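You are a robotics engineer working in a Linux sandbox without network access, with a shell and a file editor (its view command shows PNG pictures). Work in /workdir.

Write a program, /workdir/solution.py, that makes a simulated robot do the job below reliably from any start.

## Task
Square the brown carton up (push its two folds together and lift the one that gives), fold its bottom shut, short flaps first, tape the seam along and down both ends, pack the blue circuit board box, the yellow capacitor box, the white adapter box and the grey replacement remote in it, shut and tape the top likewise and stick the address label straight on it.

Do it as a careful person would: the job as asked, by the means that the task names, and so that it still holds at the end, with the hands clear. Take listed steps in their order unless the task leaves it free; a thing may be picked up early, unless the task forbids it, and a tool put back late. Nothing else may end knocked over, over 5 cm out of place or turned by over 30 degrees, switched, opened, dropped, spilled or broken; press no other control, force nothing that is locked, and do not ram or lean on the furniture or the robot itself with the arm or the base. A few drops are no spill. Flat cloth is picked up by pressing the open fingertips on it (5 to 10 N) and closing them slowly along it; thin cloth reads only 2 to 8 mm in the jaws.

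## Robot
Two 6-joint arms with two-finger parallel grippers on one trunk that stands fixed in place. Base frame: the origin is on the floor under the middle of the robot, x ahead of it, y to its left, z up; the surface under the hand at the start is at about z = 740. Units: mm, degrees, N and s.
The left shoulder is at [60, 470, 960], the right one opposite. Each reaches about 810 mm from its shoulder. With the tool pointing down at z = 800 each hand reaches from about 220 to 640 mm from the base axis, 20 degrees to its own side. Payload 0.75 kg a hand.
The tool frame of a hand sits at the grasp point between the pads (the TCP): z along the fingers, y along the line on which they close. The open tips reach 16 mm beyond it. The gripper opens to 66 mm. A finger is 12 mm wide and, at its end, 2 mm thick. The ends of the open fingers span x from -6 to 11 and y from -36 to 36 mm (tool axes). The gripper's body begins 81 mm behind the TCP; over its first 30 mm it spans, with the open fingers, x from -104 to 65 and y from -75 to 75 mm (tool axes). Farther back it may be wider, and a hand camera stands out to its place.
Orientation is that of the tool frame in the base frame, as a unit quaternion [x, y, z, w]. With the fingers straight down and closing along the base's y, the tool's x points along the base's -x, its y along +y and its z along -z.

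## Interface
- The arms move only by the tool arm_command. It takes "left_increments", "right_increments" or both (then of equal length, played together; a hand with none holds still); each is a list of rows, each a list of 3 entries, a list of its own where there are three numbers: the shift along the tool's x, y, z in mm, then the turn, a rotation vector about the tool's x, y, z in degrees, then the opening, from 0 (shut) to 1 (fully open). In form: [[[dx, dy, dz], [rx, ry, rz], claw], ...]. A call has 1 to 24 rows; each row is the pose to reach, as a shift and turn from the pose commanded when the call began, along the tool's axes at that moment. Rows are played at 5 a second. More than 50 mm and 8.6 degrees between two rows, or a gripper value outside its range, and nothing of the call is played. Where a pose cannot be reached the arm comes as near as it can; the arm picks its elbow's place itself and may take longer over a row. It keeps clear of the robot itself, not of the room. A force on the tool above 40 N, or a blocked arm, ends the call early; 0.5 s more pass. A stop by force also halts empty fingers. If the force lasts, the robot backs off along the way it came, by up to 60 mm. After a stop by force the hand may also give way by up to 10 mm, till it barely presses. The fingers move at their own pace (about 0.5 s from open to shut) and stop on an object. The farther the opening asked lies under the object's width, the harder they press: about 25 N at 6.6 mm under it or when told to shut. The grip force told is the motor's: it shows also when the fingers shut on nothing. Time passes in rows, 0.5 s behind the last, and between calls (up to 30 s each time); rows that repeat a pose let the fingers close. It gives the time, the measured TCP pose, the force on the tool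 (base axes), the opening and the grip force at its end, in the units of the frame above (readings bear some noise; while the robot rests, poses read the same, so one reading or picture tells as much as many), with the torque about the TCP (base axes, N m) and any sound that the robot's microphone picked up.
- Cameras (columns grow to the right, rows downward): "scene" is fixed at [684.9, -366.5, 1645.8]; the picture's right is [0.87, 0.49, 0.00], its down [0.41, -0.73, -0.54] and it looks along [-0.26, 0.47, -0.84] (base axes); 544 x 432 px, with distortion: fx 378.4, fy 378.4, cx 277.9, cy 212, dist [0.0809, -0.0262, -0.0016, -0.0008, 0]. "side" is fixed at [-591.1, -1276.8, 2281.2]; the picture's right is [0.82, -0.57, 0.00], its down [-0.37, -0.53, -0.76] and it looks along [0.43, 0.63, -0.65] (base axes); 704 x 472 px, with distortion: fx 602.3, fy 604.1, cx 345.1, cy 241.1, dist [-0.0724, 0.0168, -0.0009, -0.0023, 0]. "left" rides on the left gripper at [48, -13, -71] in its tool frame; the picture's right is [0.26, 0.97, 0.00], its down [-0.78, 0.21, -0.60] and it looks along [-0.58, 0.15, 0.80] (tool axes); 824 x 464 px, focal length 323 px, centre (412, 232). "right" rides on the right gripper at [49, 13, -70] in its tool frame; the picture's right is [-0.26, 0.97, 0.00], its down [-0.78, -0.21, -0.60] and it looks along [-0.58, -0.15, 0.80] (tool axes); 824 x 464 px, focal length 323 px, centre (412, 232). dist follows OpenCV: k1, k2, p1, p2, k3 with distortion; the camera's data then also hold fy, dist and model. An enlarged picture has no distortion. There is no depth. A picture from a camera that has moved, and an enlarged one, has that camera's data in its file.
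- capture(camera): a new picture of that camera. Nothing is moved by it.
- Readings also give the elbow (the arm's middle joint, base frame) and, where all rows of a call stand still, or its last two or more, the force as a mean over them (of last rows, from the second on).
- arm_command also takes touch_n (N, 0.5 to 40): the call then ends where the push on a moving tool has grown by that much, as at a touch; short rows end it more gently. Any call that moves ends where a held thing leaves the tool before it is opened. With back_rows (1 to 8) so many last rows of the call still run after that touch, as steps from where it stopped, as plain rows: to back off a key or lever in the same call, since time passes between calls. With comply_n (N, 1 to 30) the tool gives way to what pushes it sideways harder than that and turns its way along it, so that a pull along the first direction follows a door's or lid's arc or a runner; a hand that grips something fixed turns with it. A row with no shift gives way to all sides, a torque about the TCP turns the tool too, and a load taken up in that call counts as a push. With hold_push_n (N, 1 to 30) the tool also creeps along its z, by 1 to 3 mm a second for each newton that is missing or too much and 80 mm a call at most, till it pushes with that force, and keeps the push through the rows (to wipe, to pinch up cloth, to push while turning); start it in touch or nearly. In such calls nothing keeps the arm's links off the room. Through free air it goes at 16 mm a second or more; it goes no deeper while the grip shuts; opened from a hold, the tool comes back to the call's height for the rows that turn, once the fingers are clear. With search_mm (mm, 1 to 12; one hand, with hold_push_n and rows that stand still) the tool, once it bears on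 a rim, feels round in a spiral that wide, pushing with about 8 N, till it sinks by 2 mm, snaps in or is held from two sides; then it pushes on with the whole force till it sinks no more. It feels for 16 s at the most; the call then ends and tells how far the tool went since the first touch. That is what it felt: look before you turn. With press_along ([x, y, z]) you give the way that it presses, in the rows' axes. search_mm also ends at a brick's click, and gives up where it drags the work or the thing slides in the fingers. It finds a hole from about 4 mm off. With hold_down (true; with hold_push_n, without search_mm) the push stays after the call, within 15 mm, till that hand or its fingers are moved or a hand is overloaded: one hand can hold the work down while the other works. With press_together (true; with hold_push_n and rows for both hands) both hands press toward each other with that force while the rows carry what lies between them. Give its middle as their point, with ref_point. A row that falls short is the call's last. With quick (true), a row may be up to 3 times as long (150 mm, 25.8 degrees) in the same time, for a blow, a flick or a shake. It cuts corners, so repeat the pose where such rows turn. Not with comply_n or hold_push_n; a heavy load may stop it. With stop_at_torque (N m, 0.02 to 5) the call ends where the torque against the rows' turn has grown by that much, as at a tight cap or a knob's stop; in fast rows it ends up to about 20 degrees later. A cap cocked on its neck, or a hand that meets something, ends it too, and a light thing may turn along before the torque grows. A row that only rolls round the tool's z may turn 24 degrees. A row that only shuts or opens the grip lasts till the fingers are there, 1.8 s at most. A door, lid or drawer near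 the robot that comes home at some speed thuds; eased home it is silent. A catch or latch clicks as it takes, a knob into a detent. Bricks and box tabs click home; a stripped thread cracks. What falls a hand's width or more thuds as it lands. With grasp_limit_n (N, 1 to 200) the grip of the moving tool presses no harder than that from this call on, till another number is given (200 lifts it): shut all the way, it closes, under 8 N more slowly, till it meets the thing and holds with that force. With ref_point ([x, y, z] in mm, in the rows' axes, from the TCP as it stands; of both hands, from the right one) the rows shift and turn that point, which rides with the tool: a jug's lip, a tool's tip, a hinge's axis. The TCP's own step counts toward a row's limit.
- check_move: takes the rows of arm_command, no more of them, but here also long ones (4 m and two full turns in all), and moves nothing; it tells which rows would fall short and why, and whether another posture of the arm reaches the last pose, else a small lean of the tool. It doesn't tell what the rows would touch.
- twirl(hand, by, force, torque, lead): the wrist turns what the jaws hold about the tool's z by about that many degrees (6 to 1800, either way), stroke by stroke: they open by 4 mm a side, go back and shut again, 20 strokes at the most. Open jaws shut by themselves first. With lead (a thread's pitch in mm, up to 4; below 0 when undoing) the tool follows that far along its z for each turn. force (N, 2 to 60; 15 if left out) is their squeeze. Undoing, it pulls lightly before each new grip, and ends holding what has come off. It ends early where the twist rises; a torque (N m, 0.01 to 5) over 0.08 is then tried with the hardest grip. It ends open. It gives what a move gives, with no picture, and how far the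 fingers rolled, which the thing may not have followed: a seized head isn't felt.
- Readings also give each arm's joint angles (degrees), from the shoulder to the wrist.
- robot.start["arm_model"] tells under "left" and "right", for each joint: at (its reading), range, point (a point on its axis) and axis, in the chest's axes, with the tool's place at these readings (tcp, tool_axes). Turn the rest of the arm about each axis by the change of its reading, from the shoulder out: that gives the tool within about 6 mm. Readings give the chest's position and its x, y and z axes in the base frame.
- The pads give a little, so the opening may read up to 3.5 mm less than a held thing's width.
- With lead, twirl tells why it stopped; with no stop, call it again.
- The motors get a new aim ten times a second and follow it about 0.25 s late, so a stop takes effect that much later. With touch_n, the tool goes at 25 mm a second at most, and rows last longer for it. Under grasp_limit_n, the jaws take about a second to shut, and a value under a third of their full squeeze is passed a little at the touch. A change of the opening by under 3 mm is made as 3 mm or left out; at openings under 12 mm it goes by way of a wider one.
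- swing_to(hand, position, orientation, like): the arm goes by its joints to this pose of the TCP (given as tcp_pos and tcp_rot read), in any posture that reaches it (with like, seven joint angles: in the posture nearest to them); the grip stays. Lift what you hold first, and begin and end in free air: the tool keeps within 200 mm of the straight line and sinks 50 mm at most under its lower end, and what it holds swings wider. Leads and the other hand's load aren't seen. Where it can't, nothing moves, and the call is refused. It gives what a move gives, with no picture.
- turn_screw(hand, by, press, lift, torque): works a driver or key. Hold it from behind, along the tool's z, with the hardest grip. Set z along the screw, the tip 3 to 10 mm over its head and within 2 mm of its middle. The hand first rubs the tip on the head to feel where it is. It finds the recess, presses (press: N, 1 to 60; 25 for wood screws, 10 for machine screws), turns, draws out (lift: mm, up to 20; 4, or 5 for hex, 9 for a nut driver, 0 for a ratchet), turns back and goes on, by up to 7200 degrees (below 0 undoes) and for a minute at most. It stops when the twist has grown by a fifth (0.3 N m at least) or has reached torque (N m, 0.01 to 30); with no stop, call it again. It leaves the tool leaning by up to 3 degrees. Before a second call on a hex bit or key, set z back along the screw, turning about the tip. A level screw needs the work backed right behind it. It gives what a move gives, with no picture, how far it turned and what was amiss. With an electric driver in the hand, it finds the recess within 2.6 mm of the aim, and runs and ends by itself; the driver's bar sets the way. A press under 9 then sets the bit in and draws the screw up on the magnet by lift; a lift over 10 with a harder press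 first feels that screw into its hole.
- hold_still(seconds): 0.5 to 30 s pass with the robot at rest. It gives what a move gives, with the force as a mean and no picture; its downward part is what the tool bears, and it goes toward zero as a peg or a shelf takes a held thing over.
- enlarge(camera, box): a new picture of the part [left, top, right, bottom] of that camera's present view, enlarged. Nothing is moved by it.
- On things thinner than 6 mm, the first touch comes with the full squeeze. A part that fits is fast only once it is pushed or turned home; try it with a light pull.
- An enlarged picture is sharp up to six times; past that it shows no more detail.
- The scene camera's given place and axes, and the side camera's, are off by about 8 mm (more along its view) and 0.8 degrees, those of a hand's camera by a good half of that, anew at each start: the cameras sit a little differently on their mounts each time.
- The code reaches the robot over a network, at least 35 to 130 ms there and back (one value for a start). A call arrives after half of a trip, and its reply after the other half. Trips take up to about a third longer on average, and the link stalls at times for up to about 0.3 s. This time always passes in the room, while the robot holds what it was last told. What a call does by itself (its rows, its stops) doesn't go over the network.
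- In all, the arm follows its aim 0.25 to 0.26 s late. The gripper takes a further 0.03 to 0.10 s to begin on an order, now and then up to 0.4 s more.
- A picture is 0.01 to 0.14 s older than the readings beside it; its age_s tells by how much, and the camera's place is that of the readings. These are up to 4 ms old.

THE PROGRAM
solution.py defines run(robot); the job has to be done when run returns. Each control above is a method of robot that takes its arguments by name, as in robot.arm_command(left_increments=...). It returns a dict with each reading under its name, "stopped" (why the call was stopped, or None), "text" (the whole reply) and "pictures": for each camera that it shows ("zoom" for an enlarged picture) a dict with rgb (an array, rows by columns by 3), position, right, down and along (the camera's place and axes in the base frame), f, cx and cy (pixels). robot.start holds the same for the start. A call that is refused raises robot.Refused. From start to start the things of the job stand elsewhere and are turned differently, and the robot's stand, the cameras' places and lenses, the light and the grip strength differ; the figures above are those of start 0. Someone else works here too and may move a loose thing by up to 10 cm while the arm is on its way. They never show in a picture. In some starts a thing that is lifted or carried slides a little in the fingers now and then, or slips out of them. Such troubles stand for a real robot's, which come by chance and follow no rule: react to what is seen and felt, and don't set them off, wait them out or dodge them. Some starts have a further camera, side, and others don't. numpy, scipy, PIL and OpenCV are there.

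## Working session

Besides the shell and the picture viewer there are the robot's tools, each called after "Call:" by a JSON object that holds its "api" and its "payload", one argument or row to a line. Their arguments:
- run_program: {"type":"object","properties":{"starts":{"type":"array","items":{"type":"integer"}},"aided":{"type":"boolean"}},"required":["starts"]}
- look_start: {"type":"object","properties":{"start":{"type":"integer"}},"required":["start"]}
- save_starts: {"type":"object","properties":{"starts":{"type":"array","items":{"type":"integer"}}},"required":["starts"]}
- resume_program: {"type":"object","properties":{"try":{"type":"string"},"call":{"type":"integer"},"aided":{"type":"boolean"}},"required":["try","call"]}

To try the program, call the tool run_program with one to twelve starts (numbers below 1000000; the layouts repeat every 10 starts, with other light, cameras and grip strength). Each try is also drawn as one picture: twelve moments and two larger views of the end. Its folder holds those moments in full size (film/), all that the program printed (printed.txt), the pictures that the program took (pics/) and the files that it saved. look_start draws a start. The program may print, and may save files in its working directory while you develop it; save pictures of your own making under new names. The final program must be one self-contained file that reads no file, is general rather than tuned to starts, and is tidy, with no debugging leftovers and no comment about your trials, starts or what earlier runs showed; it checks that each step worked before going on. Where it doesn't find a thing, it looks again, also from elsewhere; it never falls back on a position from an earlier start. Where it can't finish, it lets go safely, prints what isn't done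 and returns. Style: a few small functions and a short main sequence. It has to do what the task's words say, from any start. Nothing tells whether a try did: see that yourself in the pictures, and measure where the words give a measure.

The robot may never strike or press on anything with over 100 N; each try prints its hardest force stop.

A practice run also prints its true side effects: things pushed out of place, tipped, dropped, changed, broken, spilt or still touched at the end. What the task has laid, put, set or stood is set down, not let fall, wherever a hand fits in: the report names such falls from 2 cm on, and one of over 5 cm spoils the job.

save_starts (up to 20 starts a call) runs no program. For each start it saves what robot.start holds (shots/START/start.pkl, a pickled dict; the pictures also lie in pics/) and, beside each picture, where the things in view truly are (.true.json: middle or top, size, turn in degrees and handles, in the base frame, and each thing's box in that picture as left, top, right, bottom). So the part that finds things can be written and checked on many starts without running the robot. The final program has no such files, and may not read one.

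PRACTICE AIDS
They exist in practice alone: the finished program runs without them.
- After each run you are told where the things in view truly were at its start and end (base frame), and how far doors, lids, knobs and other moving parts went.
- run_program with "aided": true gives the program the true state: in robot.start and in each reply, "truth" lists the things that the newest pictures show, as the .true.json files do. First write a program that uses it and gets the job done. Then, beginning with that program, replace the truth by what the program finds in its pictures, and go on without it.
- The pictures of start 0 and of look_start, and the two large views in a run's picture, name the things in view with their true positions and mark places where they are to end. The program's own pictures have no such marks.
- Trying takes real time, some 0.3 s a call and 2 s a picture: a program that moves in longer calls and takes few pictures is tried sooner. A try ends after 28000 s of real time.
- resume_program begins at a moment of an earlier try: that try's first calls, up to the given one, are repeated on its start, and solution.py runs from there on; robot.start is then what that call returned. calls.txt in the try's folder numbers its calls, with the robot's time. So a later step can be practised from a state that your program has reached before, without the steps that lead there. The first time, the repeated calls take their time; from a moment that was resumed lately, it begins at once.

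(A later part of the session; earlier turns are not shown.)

```bash
cd /workdir/dev && for d in ../runs/077_start5[2589]; do grep -B2 -A1 " drag " $d/log.txt | grep -vE "FORCED|^--" | sed -E 's/ (bt|ft|lt|rt|bb|fb|lb|rb|w)-?[0-9]+\b//g' | grep -E " drag |_r110" | sed -E 's/^[0-9]+ [0-9]+s //; s/ c\[[^]]*\]y[^ ]*//; s/_r110.*\|//; s/F\[[^]]*\]w0//g' | awk '{printf "%s | ", $0} NR%3==0 {print ""}' | cut -c1-200; done; for d in ../runs/077_*; do echo -n "$(basename $d | cut -c10-) "; grep -E " straddle " $d/log.txt | sed -E "s/.*l:e(\[[^]]*\]).*c\[(.*)/\1 \2/; s/ (lb|rb|w|lt|rt)[0-9]+//g; s/ +/ /g; s/\] [ 0-9]+ -?[0-9]+ /] z/" | tr '\n' '|'; echo; done
```

```text
blue box blue | drag l:e[4 9 5]  blue c[411 449 753]y-96.0t0 | blue box blue | 
yellow box yellow[521 541 755]y51.0t0 | drag l:e[2 6 5]  yellow[506 512 755]y51.0t0 | yellow box yellow[504 509 755]y52.0t0 | 
white box white [525 416 757]y-88.0t0 | drag l:e[5 3 4]  white [499 398 757]y-88.0t0 | white box white [496 397 757]y-88.0t0 | 
remote grey r[ 469 -316  749]y173.0t0 | drag r:e[ 3 -2  3]  grey r[ 453 -278  749]y173.0t0 | remote grey r[ 451 -277  749]y173.0t0 | 
blue box blue | drag l:e[2 7 5]  blue c[483 513 753]y180.0t0 | blue box blue | 
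yellow box yellow[354 436 755]y43.0t0 | drag l:e[1 7 5]  yellow[380 402 755]y43.0t0 | yellow box yellow[379 396 755]y43.0t0 | 
white box white [509 400 757]y-35.0t0 | drag l:e[5 2 6]  white [483 380 757]y-35.0t0 | white box white [480 379 757]y-35.0t0 | 
remote grey r[ 486 -249  749]y-179.0t0 | drag r:e[2 3 6]  grey r[ 454 -252  749]y-179.0t0 | remote grey r[ 451 -252  749]y-179.0t0 | 
blue box blue | drag l:e[2 5 4]  blue c[417 496 753]y-24.0t0 | blue box blue | 
yellow box yellow[395 392 755]y-31.0t0 | drag l:e[3 7 4]  yellow[411 356 755]y-31.0t0 | yellow box yellow[410 352 755]y-31.0t0 | 
white box white [513 410 757]y-62.0t0 | drag l:e[-4  3 -7]  white [515 409 757]y-62.0t0 | white box white [515 409 757]y-62.0t0 | 
remote grey r[ 383 -254  749]y172.0t0 | drag r:e[-4  5  3]  grey r[ 430 -251  749]y172.0t0 | remote grey r[ 432 -254  749]y172.0t0 | 
blue box blue | drag l:e[-1  6  1]  blue c[377 467 753]y-114.0t0 | blue box blue | 
yellow box yellow[492 550 755]y-37.0t0 | drag l:e[-4  0 -5]  yellow[496 548 755]y-37.0t0 | yellow box yellow[496 548 755]y-37.0t0 | 
white box white [484 421 757]y-75.0t0 | drag l:e[2 6 2]  white [463 394 757]y-74.0t0 | white box white [462 393 757]y-74.0t0 | 
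remote grey r[ 468 -314  749]y9.0t0 | drag r:e[ 3 -1  3]  grey r[ 447 -280  749]y8.0t0 | remote grey r[ 442 -279  749]y8.0t0 | 
41 [ 1 2 -5] z866]y-24t90 fb90 bb90|[-2 4 -4] z792]y155t90 bt90 ft90 bb90 fb90|
44 [ 0 1 -4] z866]y-21t90 fb90 bb90|[ 0 6 -4] z792]y157t90 bt90 ft90 bb90 fb90|
50 [ 0 3 -6] z866]y-25t90 bb90 fb90|[ 0 7 -6] z792]y156t90 bt89 ft90 bb90 fb90|
51 [ 0 3 -5] z866]y-25t90 bb90 fb90 ft3|[-2 1 -5] z866]y-25t90 fb90 bb90|[-2 6 -4] z792]y155t90 bt90 ft90 bb90 fb90|
52 [-2 2 -4] z866]y-23t90 fb90 bb90|[-1 6 -3] z792]y156t90 bt90 ft90 bb90 fb90|
53 [ 3 4 -6] z866]y-24t90 bb90 fb90|[ 1 7 -4] z792]y156t90 bt90 ft90 bb90 fb90|
54 [ 0 3 -5] z866]y-22t90 fb90 bb90|[-1 5 -3] z792]y157t90 bt90 ft90 bb90 fb90|
55 [-1 4 -3] z866]y-22t90 fb90 bb90|[ 0 6 -2] z792]y155t90 bt90 ft90 bb90 fb90|
56 [ 0 4 -7] z866]y-21t90 bb90 fb90|[-1 6 -5] z792]y156t90 bt90 ft90 bb90 fb90|
57 41 956s straddle l:e[-1 4 -8]F[-1 -1 17]w45 fb90 bb90|133 1866s straddle l:e[-1 5 -9]F[ 0 -2 24]w46 bt90 ft90 bb90 fb90|146 1985s straddle l:e[-3 5 -8]F[-6 5 27]w45 bt90 ft90 bb90 fb90|174 2167s straddle l:e[-4 5 -8]F[-5 4 22]w46 bt90 ft90 bb90 fb90|
58 [ 1 3 -5] z866]y-23t90 fb90 bb90 ft4|[-2 5 -4] z792]y156t90 bt90 ft90 bb90 fb90|
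59 [-1 4 -8] z866]y-22t90 bb90 fb90|[-2 7 -8] z792]y155t90 bt90 ft90 bb90 fb90|
```

```bash
cd /workdir/dev && wc -l src/*.py && cat mk2.py && cat x2.py && ls
```

```text
  347 src/1_base.py
  146 src/2_see.py
  163 src/3_find.py
  137 src/4_gun.py
  386 src/5_carton.py
   91 src/6_tape.py
  265 src/7_pack.py
   74 src/8_main.py
 1609 total
#!/usr/bin/env python3
"""mk2.py exp.py [run_dir_prefix:stage ...]: src/*.py + dbg.py + exp.py -> solution.py (with the states to resume from)"""
import sys, pickle, glob, py_compile, os
os.chdir('/workdir/dev')
src = ''.join(open(f).read() for f in sorted(glob.glob('src/*.py'))) + open('dbg.py').read() + open(sys.argv[1]).read() + open('fakes.py').read()
R = {}
for a in sys.argv[2:]:
    pre, stage = a.split(':')
    for d in sorted(glob.glob(f'/workdir/runs/{pre}*')):
        for k, n, state in pickle.load(open(d + '/marks.pkl', 'rb')):
            if k == int(stage):
                st = pickle.loads(state)[2]; R[round(st['reply']['time_s'], 1)] = state; print('resume', os.path.basename(d), 'call', n, 'stage', k)
src = src.replace('RESUME = None', 'RESUME = ' + repr(R))
open('../solution.py', 'w').write(src); py_compile.compile('../solution.py', doraise=True)
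STAGES = [s[1:] for s in STEPS]
HEAR = False
al.py
al2.py
ana1.py
ana2.py
ba.py
ba2.py
ba3.py
c1.py
cal.py
cal2.py
cal3.py
cal4.py
cal5.py
cases.pkl
crop.py
dbg.py
des.py
dry.py
dry2.py
e1.py
e10.py
e11.py
e12.py
e13.py
e2.py
e3.py
e4.py
e5.py
e6.py
e7.py
e8.py
e9.py
ed.py
fakes.py
g1.py
g2.py
g3.py
g4.py
gunfit.py
gunfit2.py
lay.py
lg.py
lib.py
lib1.py
mk.py
mk.sh
mk2.py
mont.py
off.py
off2.py
raw.py
s1.py
s2.py
sh.py
src
src_067
src_068
src_071
src_072
src_073
src_075b
src_076
src_077
steps.py
t1.py
t10.py
t11.py
t12.py
t13.py
t14.py
t15.py
t16.py
t17.py
t18.py
t2.py
t3.py
t4.py
t5.py
t6.py
t7.py
t8.py
t9.py
vis.py
x1.py
x2.py
x3.py
x4.py
x5.py
zm.py
```

```bash
cd /workdir/dev && cat src/1_base.py src/2_see.py
```

```text
"""Squares up a flat carton, shuts and tapes its bottom, packs it, shuts and tapes its top and labels it.

Units are mm, degrees, N and s; poses are in the base frame. The arms and cameras are first calibrated
against each other. Every later step finds its work in fresh pictures and is checked before the next.
"""
import contextlib
import itertools
import re
from collections import namedtuple

import cv2
import numpy as np
from numpy.linalg import norm
from scipy.optimize import least_squares
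from scipy.spatial.transform import Rotation

X, Y, Z = np.eye(3)
TABLE = 740


class Trouble(Exception):
    """A step has failed."""


class Missing(Trouble):
    """A thing is not found on the bench."""


def tries(trouble, count=3):
    """Count the tries of a loop that is left on success."""
    yield from range(count)
    raise Trouble(trouble)


# ---------------------------------------------------------------- geometry

def vec(*values):
    return np.array(values if len(values) > 1 else values[0], float)


def unit(v):
    return v / norm(v)


def sin(angle):
    return np.sin(np.radians(angle))


def cos(angle):
    return np.cos(np.radians(angle))


def turn(rotvec):
    return Rotation.from_rotvec(rotvec, degrees=True).as_matrix()


def rotvec(R):
    return Rotation.from_matrix(R).as_rotvec(degrees=True)


def heading(azimuth):
    return vec(cos(azimuth), sin(azimuth), 0)


def azimuth(v):
    return np.degrees(np.arctan2(v[1], v[0]))


def frame(z, x):
    """Axes with the given z, and x as near as can be to the given one."""
    y = unit(np.cross(z, x))
    return np.column_stack([np.cross(y, unit(z)), y, unit(z)])


def leaning(toward, angle):
    """Tool axes with the fingers down and leaning toward a level direction; the jaws close across it."""
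    return frame(toward * sin(angle) - Z * cos(angle), -toward * cos(angle) - Z * sin(angle))


# ---------------------------------------------------------------- arms

SHOULDER = {'left': vec(60, 470, 960), 'right': vec(60, -470, 960)}
MIRROR = {'left': vec(-1, 1, 1, -1, 1, -1), 'right': np.ones(6)}
UPPER_ARM, FOREARM, HAND, TIP = vec(60, 0, 300), 300, 200, 16
LOWEST, HIGHEST = vec(-175, -104, 2, -175, 0, -175), vec(175, 70, 178, 175, 126, 175)
STIFFNESS = vec(2.7, 4.6, 4.0, 1.3, 4.0, 0.25)    # N m per degree
JAWS = 66

Way = namedtuple('Way', 'p R claw push', defaults=(None,) * 4)    # what is None stays as it is


def lifted(way, height):
    return Way(way.p + Z * height, way.R, way.claw)


def backed(way, distance):
    return Way(way.p - way.R[:, 2] * distance, way.R, way.claw)


def tips(point, R, claw=None, push=None):
    """The way that has the fingers' very ends at a point."""
    return Way(point - R[:, 2] * TIP, R, claw, push)


def forward(side, q):
    """The joints' places and axes, and the tool's place and axes, at joint angles q."""
    places, axes, p, R = [], [], SHOULDER[side], np.eye(3)
    links = (0 * Z, UPPER_ARM, 0 * Z, FOREARM * Z, 0 * Z, HAND * Z)
    for angle, axis, link in zip(q, vec(Z, Y, Y, Z, Y, Z) * MIRROR[side][:, None], links):
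        places.append(p)
        axes.append(R @ axis)
        R = R @ turn(axis * angle)
        p = p + R @ link
    return vec(places), vec(axes), p, R


def inverse(side, p, R):
    """Joint angles, elbow up and wrist bent forward, for a pose of the tool; the arm stretches if it is too far."""
    def corner(a, b, opposite):
        return np.degrees(np.arccos(np.clip((a * a + b * b - opposite ** 2) / (2 * a * b), -1, 1)))
    wrist, upper, bent = p - R[:, 2] * HAND - SHOULDER[side], norm(UPPER_ARM), azimuth(UPPER_ARM[[2, 0]])
    q1 = azimuth(wrist)
    q2 = azimuth((wrist[2], norm(wrist[:2]))) - corner(upper, norm(wrist), FOREARM) - bent
    q3 = 180 - corner(upper, FOREARM, norm(wrist)) + bent
    M = (turn(Z * q1) @ turn(Y * (q2 + q3))).T @ R
    return vec(q1, q2, q3, azimuth(M[:, 2]), azimuth((M[2, 2], norm(M[2, :2]))), azimuth(M[2] * (-1, 1, 1))) * MIRROR[side]


def true_pose(side, q, fault):
    """Where the tool is when the motors read q; fault holds the joints' offsets and the shoulder's shift and tilt."""
    p, R = forward(side, q + fault[:6])[2:]
    tilt = turn([*fault[9:11], 0])
    return SHOULDER[side] + fault[6:9] + tilt @ (p - SHOULDER[side]), tilt @ R


class Arm:
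    """What one arm has been asked to do, and the order that makes its soft joints do that."""

    def __init__(self, side):
        self.side, self.fault, self.claw = side, np.zeros(17), 1
        self.weight, self.lever = 0, np.zeros(3)    # of a held tool, and from the hand to where that tool works
        self.source = None                          # the way at which a held thing was picked up
        self.adrift = False                         # a row has fallen short, so the robot's aim is not known

    def restart(self, q, sent):
        self.q, self.sent, self.push = q, sent, np.zeros(3)
        self.p, self.R = true_pose(self.side, q, self.fault)
        self.sense, self.trim = np.zeros(6), np.zeros(6)

    def joints(self, p, R):
        back, base = turn([*self.fault[9:11], 0]).T, SHOULDER[self.side]
        return inverse(self.side, base + back @ (p - base - self.fault[6:9]), back @ R) - self.fault[:6]

    def order(self, p, R, claw, push, share):
        """The pose to command so that the tool gets to p, R and pushes there, given sag and friction."""
        q = self.joints(p, R)
        if np.abs(q - self.q).max() > 60 or (q < LOWEST - 8).any() or (q > HIGHEST + 8).any():
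            raise Trouble(f'the {self.side} hand cannot reach {p.round()}')
        self.sense = np.clip(self.sense + (q - self.q) / 0.15, -1, 1)
        self.p, self.R, self.q, self.claw, self.push = p, R, q, claw, push
        places, axes, tool, _ = forward(self.side, q)
        spans = np.diff([*places[[1, 2, 4]], tool], axis=0) @ heading(azimuth(places[4] - places[0])) / 300
        sag = vec(0, 0.15 + spans @ (0.98, 0.7, 0.38), 0.28, 0, 0, 0)
        friction = vec(0.16, max(0.4, 0.6 + spans @ (0.36, 0.29, 0)), 0.42, 0.17, 0.24, 0.17)
        moments = np.cross(tool + R @ self.lever - places, push * share) + np.cross(tool - places, Z * self.weight)
        aim = q - sag + 0.9 * friction * self.sense + self.trim + (moments * axes).sum(1) / 1000 / STIFFNESS
        return (*forward(self.side, np.clip(aim, LOWEST + 1, HIGHEST - 1))[2:], claw)


def between(start, end, k):
    return start[0] + (end[0] - start[0]) * k, start[1] @ turn(rotvec(start[1].T @ end[1]) * k)


def steps_needed(start, end, shift, angle):
    return int(max(norm(end[0] - start[0]) / shift, norm(rotvec(start[1].T @ end[1])) / angle)) + 1


class Bot:
    """Moves the hands by true poses and takes calibrated pictures."""

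    def __init__(self, robot):
        self.robot, self.reply = robot, robot.start
        self.scene_fault, self.cast = np.zeros(6), {}
        self.gun = self.gun_home = None               # where the tape gun lies, and where it belongs
        self.taken = self.grip = None                 # how it was taken, and how it now sits in the hand
        self.place, self.rim = WORK_PLACE, ON_LEGS    # where the standing carton was left
        self.feeder = None                            # the middle and axes of the label on its feeder
        self.lifted = set()                           # the names of the things that have been in a hand
        self.arm = {side: Arm(side) for side in SHOULDER}
        self.restart()
        self.lens = {name: View(robot.start['pictures'][name]) for name in ('scene', *SHOULDER)}
        for side, arm in self.arm.items():
            self.lens[side] = self.lens[side].seen_from(*arm.sent)

    def restart(self):
        for side, arm in self.arm.items():
            R = Rotation.from_quat(self.reply[side + '_tcp_rot']).as_matrix()
            arm.restart(self.angles(side), (vec(self.reply[side + '_tcp_pos']), R))

    def angles(self, side):
        return np.delete(self.reply[side + '_joint angles'], 2)

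    def pose(self, side):
        return true_pose(side, self.angles(side), self.arm[side].fault)

    def above(self, side):
        """How much higher a hand is than it was asked to be."""
        return self.pose(side)[0][2] - self.arm[side].p[2]

    def width(self, side):
        return self.reply[side + '_width']

    def limbs(self):
        """Points all along both arms."""
        poses = [forward(side, self.angles(side)) for side in SHOULDER]
        return np.vstack([np.linspace(a, b, 7) for places, _, tool, _ in poses for a, b in zip(places, [*places[1:], tool])])

    def move(self, ways, step=30, swing=6):
        """Lead each hand through its list of ways, in step with the other; where a push gets too hard, ease it."""
        arms, legs = [self.arm[side] for side in ways], list(zip(*ways.values()))
        for share in (1, 0.5, 0):
            rows, ends = self.plan(arms, legs, share, step, swing)
            done = self.play(arms, rows)
            if done == len(rows):
                return
            legs = ends[done][0]
            if not ends[done][1] or 'force' not in self.reply['stopped']:
                break
        raise Trouble(self.reply['stopped'].split(';')[0])

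    def plan(self, arms, legs, share, step, swing):
        """The rows of orders, and for each the legs that are left and whether a push is meant there."""
        rows, ends = [[arm.sent for arm in arms]], []
        for n, leg in enumerate(legs):
            starts = [Way(arm.p, arm.R, arm.claw, arm.push) for arm in arms]
            idle = [start if way.p is None else start._replace(push=0 * Z) for start, way in zip(starts, leg)]
            goals = [Way(*(old if new is None else new for old, new in zip(*pair))) for pair in zip(idle, leg)]
            count = max(max(steps_needed(a, b, step, swing), int(norm(b.push - a.push) / 4)) for a, b in zip(starts, goals))
            for k in np.arange(1, count + 1) / count:
                last = rows[-1]
                orders = [arm.order(*between(a, b, k), b.claw, a.push + (b.push - a.push) * k, share)
                          for arm, a, b in zip(arms, starts, goals)]
                parts = max(steps_needed(a, b, 49, 8.5) for a, b in zip(last, orders))
                rows += [[(*between(a, b, (i + 1) / parts), b[2]) for a, b in zip(last, orders)] for i in range(parts)]
                ends += [([goals] + legs[n + 1:], any(way.push.any() for way in starts + goals))] * parts
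        return rows[1:], ends

    def play(self, arms, rows):
        """The number of rows that were played to their end."""
        for first in range(0, len(rows), 24):
            increments, batch = {}, rows[first:first + 24]
            for arm, poses in zip(arms, zip(*batch)):
                p0, R0 = arm.sent
                increments[arm.side + '_increments'] = [
                    [((p - p0) @ R0).tolist(), rotvec(R0.T @ R).tolist(), float(claw)] for p, R, claw in poses]
            self.reply = self.robot.arm_command(**increments)
            for arm, pose in zip(arms, batch[-1]):
                arm.sent = pose[:2]
                arm.adrift |= arm.side + ' hand out of reach' in self.reply['text']
            if self.reply['stopped']:
                self.restart()
                row = re.search(r'row (\d+)', self.reply['stopped'])
                return min(first + (int(row[1]) if row else 24), len(rows)) - 1
        return len(rows)

    def go(self, side, *ways, **pace):
        self.move({side: ways}, **pace)

    def both(self, *pairs, **pace):
        self.move(dict(zip(SHOULDER, zip(*pairs))), **pace)

    def shift(self, side, *shifts, **pace):
        self.go(side, *[Way(self.arm[side].p + shift) for shift in shifts], **pace)

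    def grasp(self, side, claw=0):
        """Shut or open the jaws, and tell how far apart they end."""
        self.go(side, Way(claw=claw), *[Way()] * 4)
        return self.width(side)

    def settle(self, *sides):
        """In free air, take out what the model of sag and friction has missed."""
        for side in sides * 2:
            arm = self.arm[side]
            if norm(self.pose(side)[0] - arm.p) > 1.5:
                miss = arm.q - self.angles(side)
                clear = np.abs(miss) > 0.1
                arm.trim = np.clip(arm.trim + clear * miss * np.where(miss * arm.sense > 0, 1, 0.3), -2, 2)
                arm.sense = np.where(clear, np.sign(miss), arm.sense)
                self.go(side, Way())

    def travel(self, side, way, height=1030):
        """Up to a safe height, over by the joints, and down to the way."""
        def raised(p, R):
            p = vec(p[0], p[1], max(p[2], height))
            wrist = p - R[:, 2] * HAND - SHOULDER[side]
            return p - heading(azimuth(wrist)) * max(0, norm(wrist[:2]) - np.sqrt(565 ** 2 - wrist[2] ** 2)), R
        arm = self.arm[side]
        q0, q1 = arm.joints(*raised(arm.p, arm.R)), arm.joints(*raised(way.p, way.R))
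        shares = np.linspace(0, 1, int(np.abs(q1 - q0).max() / 5) + 2)
        over = [Way(*raised(*true_pose(side, q0 + (q1 - q0) * k, arm.fault))) for k in shares]
        arm.trim = np.zeros(6)
        self.go(side, *over, Way(claw=way.claw), step=40, swing=8)
        if arm.adrift:
            self.swing(side, arm.q)
        self.go(side, way, step=40, swing=8)

    def swing(self, side, q):
        """Let the robot find its own way to a posture."""
        p, R = forward(side, q)[2:]
        self.reply = self.robot.swing_to(hand=side, position=p.tolist(), orientation=Rotation.from_matrix(R).as_quat().tolist(),
                                         like=np.insert(q, 2, 0).tolist())
        self.arm[side].restart(q, (p, R))
        self.arm[side].adrift = False

    def wait(self, seconds):
        for _ in range(seconds // 15):
            self.reply = self.robot.hold_still(seconds=15)

    def level(self, height):
        """The calibration leaves all heights open by a common amount; take that much off them."""
        self.scene_fault[2] -= height
        for arm in self.arm.values():
            arm.fault[8] -= height
            arm.p = arm.p - Z * height

    def camera(self, name, q=None):
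        """Where a camera is told to be and where it truly is, both as a frame that its lens is fixed in."""
        if name == 'scene':
            told = self.lens[name].place
            return (told, np.eye(3)), (told + self.scene_fault[:3], turn(self.scene_fault[3:]))
        q, fault = self.angles(name) if q is None else q, self.arm[name].fault
        p, R = true_pose(name, q, fault)
        return forward(name, q)[2:], (p + R @ fault[11:14], R @ turn(fault[14:]))

    def look(self, name, middle, radius):
        """An enlarged view of a ball in space, or None if that camera does not see its middle."""
        told, true = self.camera(name)
        lens = self.lens[name] if name == 'scene' else self.lens[name].moved_to(*true)
        size = vec(lens.rgb.shape[1::-1])
        spot, depth = lens.project(middle), lens.depth(middle)
        if depth < 30 or (spot < 0).any() or (spot > size).any():
            return None
        half = np.clip(lens.f * radius / depth, size[0] / 12, size / 2)
        spot = np.clip(spot, half, size - half)
        box = [int(v) for v in (*(spot - half), *(spot + half))]
        picture = self.robot.enlarge(camera=name, box=box)['pictures']['zoom']
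        return View({**picture, 'cast': self.cast.get(name)}).seen_from(*told).moved_to(*true)


# ---------------------------------------------------------------- pictures

class View:
    """A picture with the place and axes of its camera."""

    def __init__(self, picture):
        self.picture, self.rgb, self.f = picture, picture['rgb'], picture['f']
        self.place, self.screens = vec(picture['position']), []    # screens are places where an arm is in the way
        self.axes = turn(rotvec(np.column_stack([picture[k] for k in ('right', 'down', 'along')])))

    def moved_to(self, p, R):
        view = View(self.picture)
        view.place, view.axes = p + R @ self.place, R @ self.axes
        return view

    def seen_from(self, p, R):
        return self.moved_to(-p @ R, R.T)

    def depth(self, points):
        return (points - self.place) @ self.axes[:, 2]

    def project(self, points):
        d = (points - self.place) @ self.axes
        return d[..., :2] / np.maximum(d[..., 2:], 1) * self.f + (self.picture['cx'], self.picture['cy'])

    def sample(self, image, points):
        return cv2.remap(image, self.project(points).astype(np.float32), None, cv2.INTER_LINEAR)

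    def colours(self):
        """The log colours, taken from the grey of the table."""
        colours = cv2.GaussianBlur(log_colours(self.rgb), None, 0.8) - self.picture['cast']
        grey = (np.abs(colours[..., 1:]).max(2) < 0.12) & (colours[..., 0] > -0.8)
        return colours - (np.median(colours[grey], 0) if grey.sum() > 1000 else 0)


def log_colours(rgb):
    """Brightness, red over green and green over blue."""
    return np.float32(np.log(rgb + 8.0) @ vec((1 / 3, 1, 0), (1 / 3, -1, 1), (1 / 3, 0, -1)))


def colour_cast(views):
    """How a camera shows the light grey that most of the bench has."""
    pixels = np.vstack([log_colours(view.rgb[::4, ::4]).reshape(-1, 3) for view in views])
    return np.median(pixels[pixels[:, 0] >= np.median(pixels[:, 0])], 0)


def grid(corner, across, down, width, height):
    rows, columns = np.indices((height, width))
    return corner + columns[..., None] * across + rows[..., None] * down


# ---------------------------------------------------------------- calibration

POSTURES = [(5, 15, 75, 5, 90, -50), (5, 10, 130, 105, 65, -125), (10, 20, 115, 100, 95, -20), (5, 25, 90, 80, 90, 25),
            (65, 35, 70, -40, 100, 40), (65, 40, 65, -60, 80, 85), (65, 15, 120, -80, 60, 120),
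            (60, 10, 125, -105, 40, 60), (60, 30, 60, -55, 85, -85), (55, 30, 65, -45, 55, -115)]
ARM_SPREAD = [1, 0.3, 0.3, 3, 3, 3] + [5, 4, 2] + [0.2] * 2 + [4] * 3 + [0.3] * 3
SPREAD = vec(ARM_SPREAD * 2 + [7] * 3 + [0.6] * 3)


def features(view):
    """Keypoints, descriptors and rays of the view, laid flat on the back of the bench and on its top."""
    grey, found = cv2.cvtColor(view.rgb, cv2.COLOR_RGB2GRAY), []
    for corner, down, height in ((vec(810, 600, 1060), unit(vec(-0.42, 0, -1)), 400), (vec(750, 600, 760), -X, 520)):
        keys, descriptors = cv2.SIFT_create(1000, enable_precise_upscale=True).detectAndCompute(
            view.sample(grey, grid(corner, -Y, down, 1300, height)), None)
        spots = vec([key.pt for key in keys]).reshape(-1, 2)
        rays = corner + spots @ vec(-Y, down) - view.place
        found.append((spots, descriptors, rays / norm(rays, axis=1)[:, None]))
    return found


def shared_rays(one, other):
    """Pairs of rays that meet in the same point of some flat thing."""
    for (spots, descriptors, rays), (spots2, descriptors2, rays2) in zip(one, other):
        if min(len(spots), len(spots2)) < 10:
            continue
        pairs = np.array([(a.queryIdx, a.trainIdx) for a, b in cv2.BFMatcher().knnMatch(descriptors, descriptors2, 2)
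                          if a.distance < 0.75 * b.distance])
        while len(pairs) >= 10:
            flat = cv2.findHomography(spots[pairs[:, 0]], spots2[pairs[:, 1]], cv2.RANSAC, 1.5, maxIters=400)[1][:, 0] > 0
            if flat.sum() < 10:
                break
            yield from zip(rays[pairs[flat, 0]], rays2[pairs[flat, 1]])
            pairs = pairs[~flat]


def calibrate(bot):
    """Look at the bench from many postures and find the faults of arms and cameras that make all rays meet."""
    shots = []
    for side in SHOULDER:
        rest(bot)
        for q in POSTURES:
            bot.travel(side, Way(*forward(side, vec(q))[2:], 1), 930)
            bot.go(side, Way())
            shots.append((side, bot.angles(side), View(bot.robot.capture(camera=side)['pictures'][side])))
    rest(bot)
    for spot in [vec(730, y, 870) for y in (-380, -220, 30, 160, 290)] + [vec(600, 480, 790), vec(430, 470, 760), vec(480, -260, 760)]:
        shots += [('scene', None, view) for view in [bot.look('scene', spot, 130)] if view]
    bot.cast = {name: colour_cast([view for camera, _, view in shots if camera == name]) for name in bot.lens}
    found = [features(view) for _, _, view in shots]
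    i, j, ray, ray2 = map(np.array, zip(*[(i, j, *rays) for i, j in itertools.combinations(range(len(shots)), 2)
                                          if shots[i][0] != 'scene' for rays in shared_rays(found[i], found[j])]))

    def gaps(faults):
        bot.arm['left'].fault, bot.arm['right'].fault, bot.scene_fault = np.split(faults, (17, 34))
        places, turns = [], []
        for name, q, view in shots:
            told, true = bot.camera(name, q)
            turns.append(true[1] @ told[1].T)
            places.append(true[0] + turns[-1] @ (view.place - told[0]))
        base = vec(places)[j] - vec(places)[i]
        a, b = np.einsum('nij,nj->ni', vec(turns)[i], ray), np.einsum('nij,nj->ni', vec(turns)[j], ray2)
        return 320 * (np.cross(base, a) * b).sum(1) / np.hypot(norm(np.cross(base, a), axis=1), norm(np.cross(base, b), axis=1))

    def misfit(faults, pixels):
        e = gaps(faults) / pixels
        return np.r_[e / (1 + e * e) ** 0.4 / 2, faults / SPREAD]

    faults = 0 * SPREAD
    for pixels in (10, 3, 1, 0.4):
        faults = least_squares(misfit, faults, x_scale=SPREAD, max_nfev=8, args=(pixels,)).x
    gap = np.abs(gaps(faults))
    for arm in bot.arm.values():
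        arm.p, arm.R = true_pose(arm.side, arm.q, arm.fault)
    note('calibration', len(gap), float(np.median(gap)), int((gap[j >= 20] < 1).sum()), int((gap[(i < 10) & (j >= 10) & (j < 20)] < 1).sum()))
    if np.median(gap) > 0.5:
        raise Trouble('the pictures do not agree')


def watching(place, target):
    """The way at which a hand's camera has the target in sight above the fingers."""
    off = target - place - Z * 70
    return Way(place, leaning(unit(off * (1, 1, 0)), azimuth((-off[2], norm(off[:2]))) - 20), 1)


# The hands rest out of the way and out of the scene camera's sight lines, their own cameras toward the work.
RESTING = {'left': watching(vec(380, 330, 1060), vec(430, 20, 790)), 'right': watching(vec(300, -600, 1060), vec(430, 20, 790))}


def rest(bot, *sides):
    for side in sides or SHOULDER:
        if norm(bot.arm[side].p - RESTING[side].p) > 20:
            bot.travel(side, RESTING[side])
```

```bash
cd /workdir/dev && cat src/3_find.py src/4_gun.py
```

```text
# ---------------------------------------------------------------- finding things

def best(score, guess, spread, rounds=20):
    """The values about the guess that score highest, by an evolution strategy that is started twice."""
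    random, middle = np.random.default_rng(0), vec(guess)
    for width in (1, 0.3):
        shape = np.diag(vec(spread) * width) ** 2
        for _ in range(rounds):
            trials = random.multivariate_normal(0 * middle, shape, 48)
            elite = trials[np.argsort([-score(middle + trial) for trial in trials])[:10]]
            middle, shape = middle + elite.mean(0), 0.55 * shape + 0.045 * elite.T @ elite
    return middle


# A thing's top is drawn as rectangles (x, y, length, width, colour), the first of them its outline.
# One with enough fine print is told by that, so that the hand's shadow on it does not matter.
Thing = namedtuple('Thing', 'name side top marks fine', defaults=[True])
PAPER, TEXT, INK, RED = (0.45, 0, 0), (-0.05, 0, 0), (-0.9, 0, 0), (-0.1, 0.7, 0.05)
BLUE_BOX = Thing('blue box', 'left', TABLE + 26, [
    (0, 0, 125, 55, (-0.45, -0.42, -0.52)), (0, 0, 86, 33, PAPER), (0, 7.5, 75, 7, TEXT), (0, -6.5, 67, 11, TEXT)])
YELLOW_BOX = Thing('yellow box', 'left', TABLE + 30, [
    (0, 0, 85, 50, (-0.1, 0.2, 0.8)), (0, 0, 58, 30, PAPER), (0, 7, 51, 6, TEXT), (0, -6, 51, 6, TEXT)])
WHITE_BOX = Thing('white box', 'left', TABLE + 34, [
    (0, 0, 90, 52, (0.38, 0, 0)), (0, 0, 62, 31, PAPER), (0, 8, 56, 5, TEXT), (0, -6, 56, 9, TEXT)])
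REMOTE = Thing('remote', 'right', TABLE + 19, [
    (0, 0, 150, 42, (0.05, 0, -0.06)), (-23, 0, 23, 23, INK), (-23, 0, 10, 10, PAPER), (58.5, 10, 7, 7, RED),
    (-52.5, -9, 5, 16, RED), (-52.5, 13.5, 5, 7, (-0.4, -0.4, -0.6)), (-52.5, 4.5, 5, 7, (0, 0.2, 0.8)),
    *[(x, y, 7.5, 7.5, INK) for x in (7, 19, 31, 43) for y in (-12, 0, 12)]])
LABEL = Thing('label', 'left', TABLE + 75, [
    (0, 0, 114, 76, (1.1, 0, 0)), (-35, 0, 25, 48, (0.4, 0, 0)), (-6, 7, 4, 48, (0.7, 0, 0)), (46, 9, 5, 44, (0.5, 0, 0))], False)
MARGIN, SHADOW = 7, 8    # the table that is drawn round a top, and the softness of shadows


def drawing(thing, pixel):
    """Places in a thing's top and the colours there."""
    half = vec(thing.marks[0][2:4]) / 2 + MARGIN
    y, x = np.mgrid[-half[1]:half[1]:0.5, -half[0]:half[0]:0.5]
    image = np.zeros((*x.shape, 3))
    for u, v, length, width, colour in thing.marks:
        image[(abs(x - u) < length / 2) & (abs(y - v) < width / 2)] = colour
    image = cv2.GaussianBlur(image, None, 2)
    image[..., 0] -= thing.fine * cv2.GaussianBlur(image[..., 0], None, 2 * SHADOW, borderType=cv2.BORDER_REPLICATE)
    layers = [cv2.resize(layer, None, fx=0.5 / pixel, fy=0.5 / pixel, interpolation=cv2.INTER_AREA)
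              for layer in (np.dstack([x, y, 0 * x]), image)]
    return layers[0], layers[1].astype(np.float32)


def unshaded(view, place):
    """The view's colours without the soft changes of light that shadows make about a place."""
    def blurred(image):
        small = cv2.resize(image, None, fx=0.25, fy=0.25, interpolation=cv2.INTER_AREA)
        return cv2.resize(cv2.GaussianBlur(small, None, SHADOW * view.f / view.depth(place) / 4), image.shape[::-1])
    colours = view.colours()
    lit = np.float32(colours[..., 0] > -1.25)
    colours[..., 0] -= blurred(colours[..., 0] * lit) / (blurred(lit) + 0.001)
    return colours


def find(view, thing, around, radius, ignore=None):
    """The middle and heading of the top that looks most like the thing's, and how alike they are (up to 1)."""
    colours, matches = np.clip(unshaded(view, around) if thing.fine else view.colours(), -1, 1), []
    if ignore is not None and view.depth(ignore).min() > 10:
        cv2.fillConvexPoly(colours, cv2.convexHull(np.int32(view.project(ignore))), (0, 0, 0))
    spots, image = drawing(thing, 2)
    size = int(radius + spots[..., 0].max())
    for angle in range(0, 360, 8):
        along, across = 2 * heading(angle), 2 * heading(angle + 90)
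        plan = grid(around - (along + across) * size / 2, along, across, size, size)
        fits = cv2.matchTemplate(view.sample(colours, plan) + np.float32(np.random.rand(size, size, 3) / 8), image, cv2.TM_CCOEFF_NORMED)
        _, likeness, _, (column, row) = cv2.minMaxLoc(fits)
        matches.append((likeness, *(plan[row, column] - turn(Z * angle) @ spots[0, 0]), angle))
    spots, image = drawing(thing, 1)

    def alike(v):
        return cv2.matchTemplate(view.sample(colours, v[:3] + spots @ turn(Z * v[3]).T), image, cv2.TM_CCOEFF_NORMED)[0, 0]

    rough = max(matches)[1:]
    v = best(lambda v: alike(v) - ((v[2] - around[2]) / 60) ** 2, rough, (2, 2, 3, 3), 8)
    return v[:3], v[3], alike(v)


def warmth(colours):
    return np.minimum(colours[..., 1] / 0.2, (colours[..., 1] + colours[..., 2]) / 0.46) * 3 - 1.5


def redness(colours):
    return (colours[..., 1] - colours[..., 2] - 0.2) * 8


def votes(view, hue):
    """From 1 where the picture has a hue to -1 where it has not, and near 0 where the robot may hide it."""
    colours = view.colours()
    lacking = np.clip(2.5 * colours[..., 0] + 2.5, 0.1, 1)
    for spot in view.screens:
        cv2.circle(lacking, view.project(spot).astype(int).tolist(), int(75 * view.f / view.depth(spot)), 0.05, -1)
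    sure = np.clip(hue(colours), -lacking, np.clip(2 * colours[..., 0] + 3.6, 0, 1))
    return cv2.resize(sure, None, fx=0.5, fy=0.5, interpolation=cv2.INTER_AREA)


def cover(views, shape, guesses, spread):
    """The values at which a shape (for each hue, its convex parts) best covers the views, and how well (up to 1)."""
    guesses, spread = vec(guesses), vec(spread)
    maps = [(view, hue, votes(view, hue)) for view in views for hue in shape(guesses[0])]

    def covered(values, measure=np.asarray):
        parts, total = shape(values), 0
        for view, hue, image in maps:
            mask = np.zeros(image.shape, np.uint8)
            for part in parts[hue]:
                cv2.fillConvexPoly(mask, cv2.convexHull(np.int32((view.project(part) - 0.5) * 8)), 1, shift=4)
            total += cv2.countNonZero(mask) * cv2.mean(measure(image), mask)[0]
        return total

    values = max((best(lambda v: covered(v) - 30 * norm((v - guess) / spread) ** 2, guess, spread)
                  for guess in sorted(guesses, key=covered)[-3:]), key=covered)
    return values, covered(values) / (1 + covered(values, np.abs))


def lattice(*spans):
    return vec(list(itertools.product(*spans)))


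def disc(x, y, radius, heights):
    return vec([(x + radius * cos(a), y + radius * sin(a), z) for a in range(0, 360, 15) for z in heights])


# The gun's axes: from the roller's middle, x away from the handle, y toward the roll, z along the roller.
HANDLE, HUB, ROLL = lattice((-294, -160), (22.5, 44), (-16, 13)), disc(-105, 59, 36.7, [27.5]), disc(-105, 59, 53.5, [-32, 28])
GUN_MIDDLE = vec(-141.5, 50.5, 29)


def gun_shape(p, G):
    handle, hub, roll = (p + part @ G.T for part in (HANDLE, HUB, ROLL))
    return {redness: [handle, hub], warmth: [handle, roll]}


LENGTH, WIDTH, HEIGHT, FLAP = 225, 155, 101, 75


def carton_shape(p, C, shear, upper, lower):
    """Walls and flaps about the carton's middle, x along it and z up its tube.

    Flaps go in the order far, near, left, right, by their angle from the wall's plane; at 90 they are shut.
    """
    along, across = X * LENGTH / 2, heading(shear) * WIDTH / 2
    parts = []
    for k, (out, half) in enumerate([(along, across), (-along, across), (across, along), (-across, along)]):
        edge, inward = vec(out + half, out - half), -unit(out - unit(half) * (out @ unit(half)))
        parts.append(np.vstack([edge + Z * HEIGHT / 2, edge - Z * HEIGHT / 2]))
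        for up, angle in ((Z, upper[k]), (-Z, lower[k])):
            hinge = edge - vec(unit(half), -unit(half)) * 2 + up * (HEIGHT / 2 + 4 * (k > 1) * sin(angle))
            parts.append(np.vstack([hinge, hinge + FLAP * (up * cos(angle) + inward * sin(angle))]))
    return {warmth: [p + part @ C.T for part in parts]}


def views_of(bot, middle, radius):
    """Pictures of a ball in space from all cameras that are outside it and see it."""
    views = [bot.look(name, middle, radius) for name in bot.lens if norm(bot.camera(name)[1][0] - middle) > radius]
    for view in filter(None, views):
        view.screens = [spot for spot in bot.limbs() if 400 < view.depth(spot) < view.depth(middle) - radius]
    return [view for view in views if view]


# ---------------------------------------------------------------- tape gun

# The tool in the gun's axes. The first grip is the one for taping; the others serve where the gun lies awkwardly.
GRIPS = [(vec(-195, 33, -4), turn(Y * -lean) @ frame(-Z, x)) for lean, x in ((46, X), (10, -X), (10, X), (35, -X), (-15, X))]
PARKING = vec(168, -176, 862), turn(Z * 21)    # on the robot's stand
GUN_WEIGHT, ROCKING = 5, 0.007                 # it rocks in the jaws by so many degrees per N mm


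def gun_way(grip, p, G, push=None):
    return Way(p + G @ grip[0], G @ grip[1], None, push)


def see_gun(bot, middle, radius, angles=range(0, 360, 20)):
    """The pose of the gun where it lies, on the bench or on the stand; None if it is not seen about there."""
    def pose(v):
        return v[:3] - turn(Z * v[3]) @ GUN_MIDDLE, turn(Z * v[3])
    views = [view for name in ('scene', 'right') for view in [bot.look(name, middle, 190 + radius)] if view]
    steps = range(-radius, radius + 1, 30)
    guesses = [(x, y, GUN_MIDDLE[2] + (PARKING[0][2] if x < 190 else TABLE + 29), angle)
               for x, y in middle[:2] + lattice(steps, steps) for angle in angles]
    v, quality = cover(views, lambda v: gun_shape(*pose(v)), guesses, (20, 20, 4, 10))
    seen('gun', v, quality, views, gun_shape(*pose(v)))
    return pose(v) if quality > 0.6 else None


def feel_gun(bot):
    """See how the gun sits in the jaws, for it creeps under its own weight."""
    def pose(v):
        G = R @ taken.T @ turn(v[3:])
        return p - G @ v[:3], G
    (p, R), (hold, held), taken = bot.pose('right'), bot.grip, bot.taken[1]
    views = [bot.look('right', p, 300)]
    v, quality = cover(views, lambda v: gun_shape(*pose(v)), [(*hold, *rotvec(taken @ held.T))], (6, 1, 4, 2, 7, 4))
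    seen('held', v, quality, views, gun_shape(*pose(v)))
    if quality < 0.6 or bot.width('right') < 17:
        raise Trouble('the tape gun has left the hand')
    bot.grip = v[:3], turn([-v[3], -v[4], 0]) @ taken
    bot.arm['right'].lever = -v[:3] @ bot.grip[1]


def seek_gun(bot):
    for spot in [vec(460, -150, 800), vec(400, -280, 800), vec(400, 50, 800), vec(100, -200, 890)]:
        found = see_gun(bot, spot, 150)
        if not found:
            bot.travel('right', watching(vec(spot[0] / 3 + 130, spot[1] - 150, 1060), spot))
            found = see_gun(bot, spot, 150)
        if found:
            return found
    raise Trouble('the tape gun is nowhere to be seen')


def leeway(grip, start, goal):
    """How far the arm's joints stay from their limits while it carries the gun from one place to another."""
    ends = gun_way(grip, *start), gun_way(grip, *goal)
    route = ends[0], lifted(ends[0], 160), lifted(ends[1], 110), ends[1]
    q = [inverse('right', *between(a, b, k)) for a, b in zip(route, route[1:]) for k in np.linspace(0, 1, 12)]
    q = np.unwrap(q, period=360, axis=0)
    return min((q - LOWEST).min(), (HIGHEST - q).min())


def take_gun(bot, goal, grips):
    """Look again from just above the gun, then take it by the handle, with a grip that gets it to the goal, and lift it."""
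    for _ in tries('the tape gun cannot be taken', 5):
        p, G = bot.gun or seek_gun(bot)
        grip = max(grips, key=lambda grip: min(15, leeway(grip, (p, G), goal)))
        bot.travel('right', lifted(gun_way(grip, p, G), 140)._replace(claw=1), 1000)
        bot.gun = see_gun(bot, p + G @ GUN_MIDDLE, 60, [azimuth(G[:, 0])])
        if not bot.gun or norm(bot.gun[0] - p) > 30:
            continue
        way = gun_way(grip, *bot.gun)
        bot.go('right', lifted(way, 45)._replace(claw=0.8))
        bot.settle('right')
        bot.go('right', way, step=12)
        if 17 < bot.grasp('right') < 27:
            break
        bot.go('right', Way(claw=0.8), Way(), lifted(way, 60))
    bot.taken, bot.grip, bot.arm['right'].weight = grip, (grip[0], turn(Y * -8) @ grip[1]), GUN_WEIGHT
    bot.gun_home = bot.gun_home or (vec(*bot.gun[0][:2], TABLE + 29), bot.gun[1])
    bot.shift('right', Z * 30, step=8)
    probe('lift', 'gun')
    bot.shift('right', Z * 130, step=20)


def lay_gun(bot, p, G):
    """Set the gun down; its drooping nose lands first and turns it back in the jaws."""
    arm = bot.arm['right']
    bot.go('right', gun_way(bot.taken, p + Z * 110, G), step=25)
    feel_gun(bot)
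    grip = bot.grip[0], bot.taken[1]
    bot.go('right', gun_way(grip, p + Z * 70, G), step=15)
    bot.settle('right')
    arm.weight, arm.lever = 0, 0 * Z
    bot.go('right', gun_way(grip, p - Z * 2, G, -Z * 2), step=6)
    probe('laid', 'gun')
    bot.grasp('right', 0.8)
    bot.grip = None
    bot.shift('right', Z * 140, step=20)
    bot.gun = see_gun(bot, p + G @ GUN_MIDDLE, 30, [azimuth(G[:, 0])])
    rest(bot)
    if not bot.gun:
        raise Trouble('the tape gun does not lie where it was put')


def swing_gun(grip, p, G):
    """Ways that take the gun from over where it lies to where it hangs ready, its weight always on one side."""
    start, ready, angle = gun_way(grip, p + Z * 140, G).p, vec(330, -330, 1080), azimuth(G[:, 0])
    return [Way(start + (ready - start) * k + Z * 50 * sin(180 * k),
                turn(Z * (angle - (115 + angle) * k)) @ turn(Y * 46 * min(1, 2 * k)) @ grip[1]) for k in np.linspace(0, 1, 11)]


def clear_gun_away(bot):
    """The gun lies where the carton is to be worked on, so it waits on the robot's stand."""
    if not bot.gun or norm(bot.gun[0] - PARKING[0]) > 40:
        take_gun(bot, PARKING, GRIPS)
        lay_gun(bot, *PARKING)


def fetch_gun(bot):
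    take_gun(bot, PARKING, GRIPS[:1])
    bot.go('right', *swing_gun(bot.taken, *bot.gun))
    feel_gun(bot)


def park_gun(bot):
    """Swing the gun back from where it hangs ready, or from wherever on that way it is, and lay it on the stand."""
    ways = swing_gun(bot.taken, *PARKING)
    nearest = np.argmin([norm(rotvec(way.R.T @ bot.arm['right'].R)) for way in ways])
    bot.go('right', *ways[nearest::-1])
    lay_gun(bot, *PARKING)


def return_gun(bot):
    put_box(bot, LABEL_PLACE, SHUT)
    take_gun(bot, bot.gun_home, GRIPS)
    lay_gun(bot, *bot.gun_home)
```

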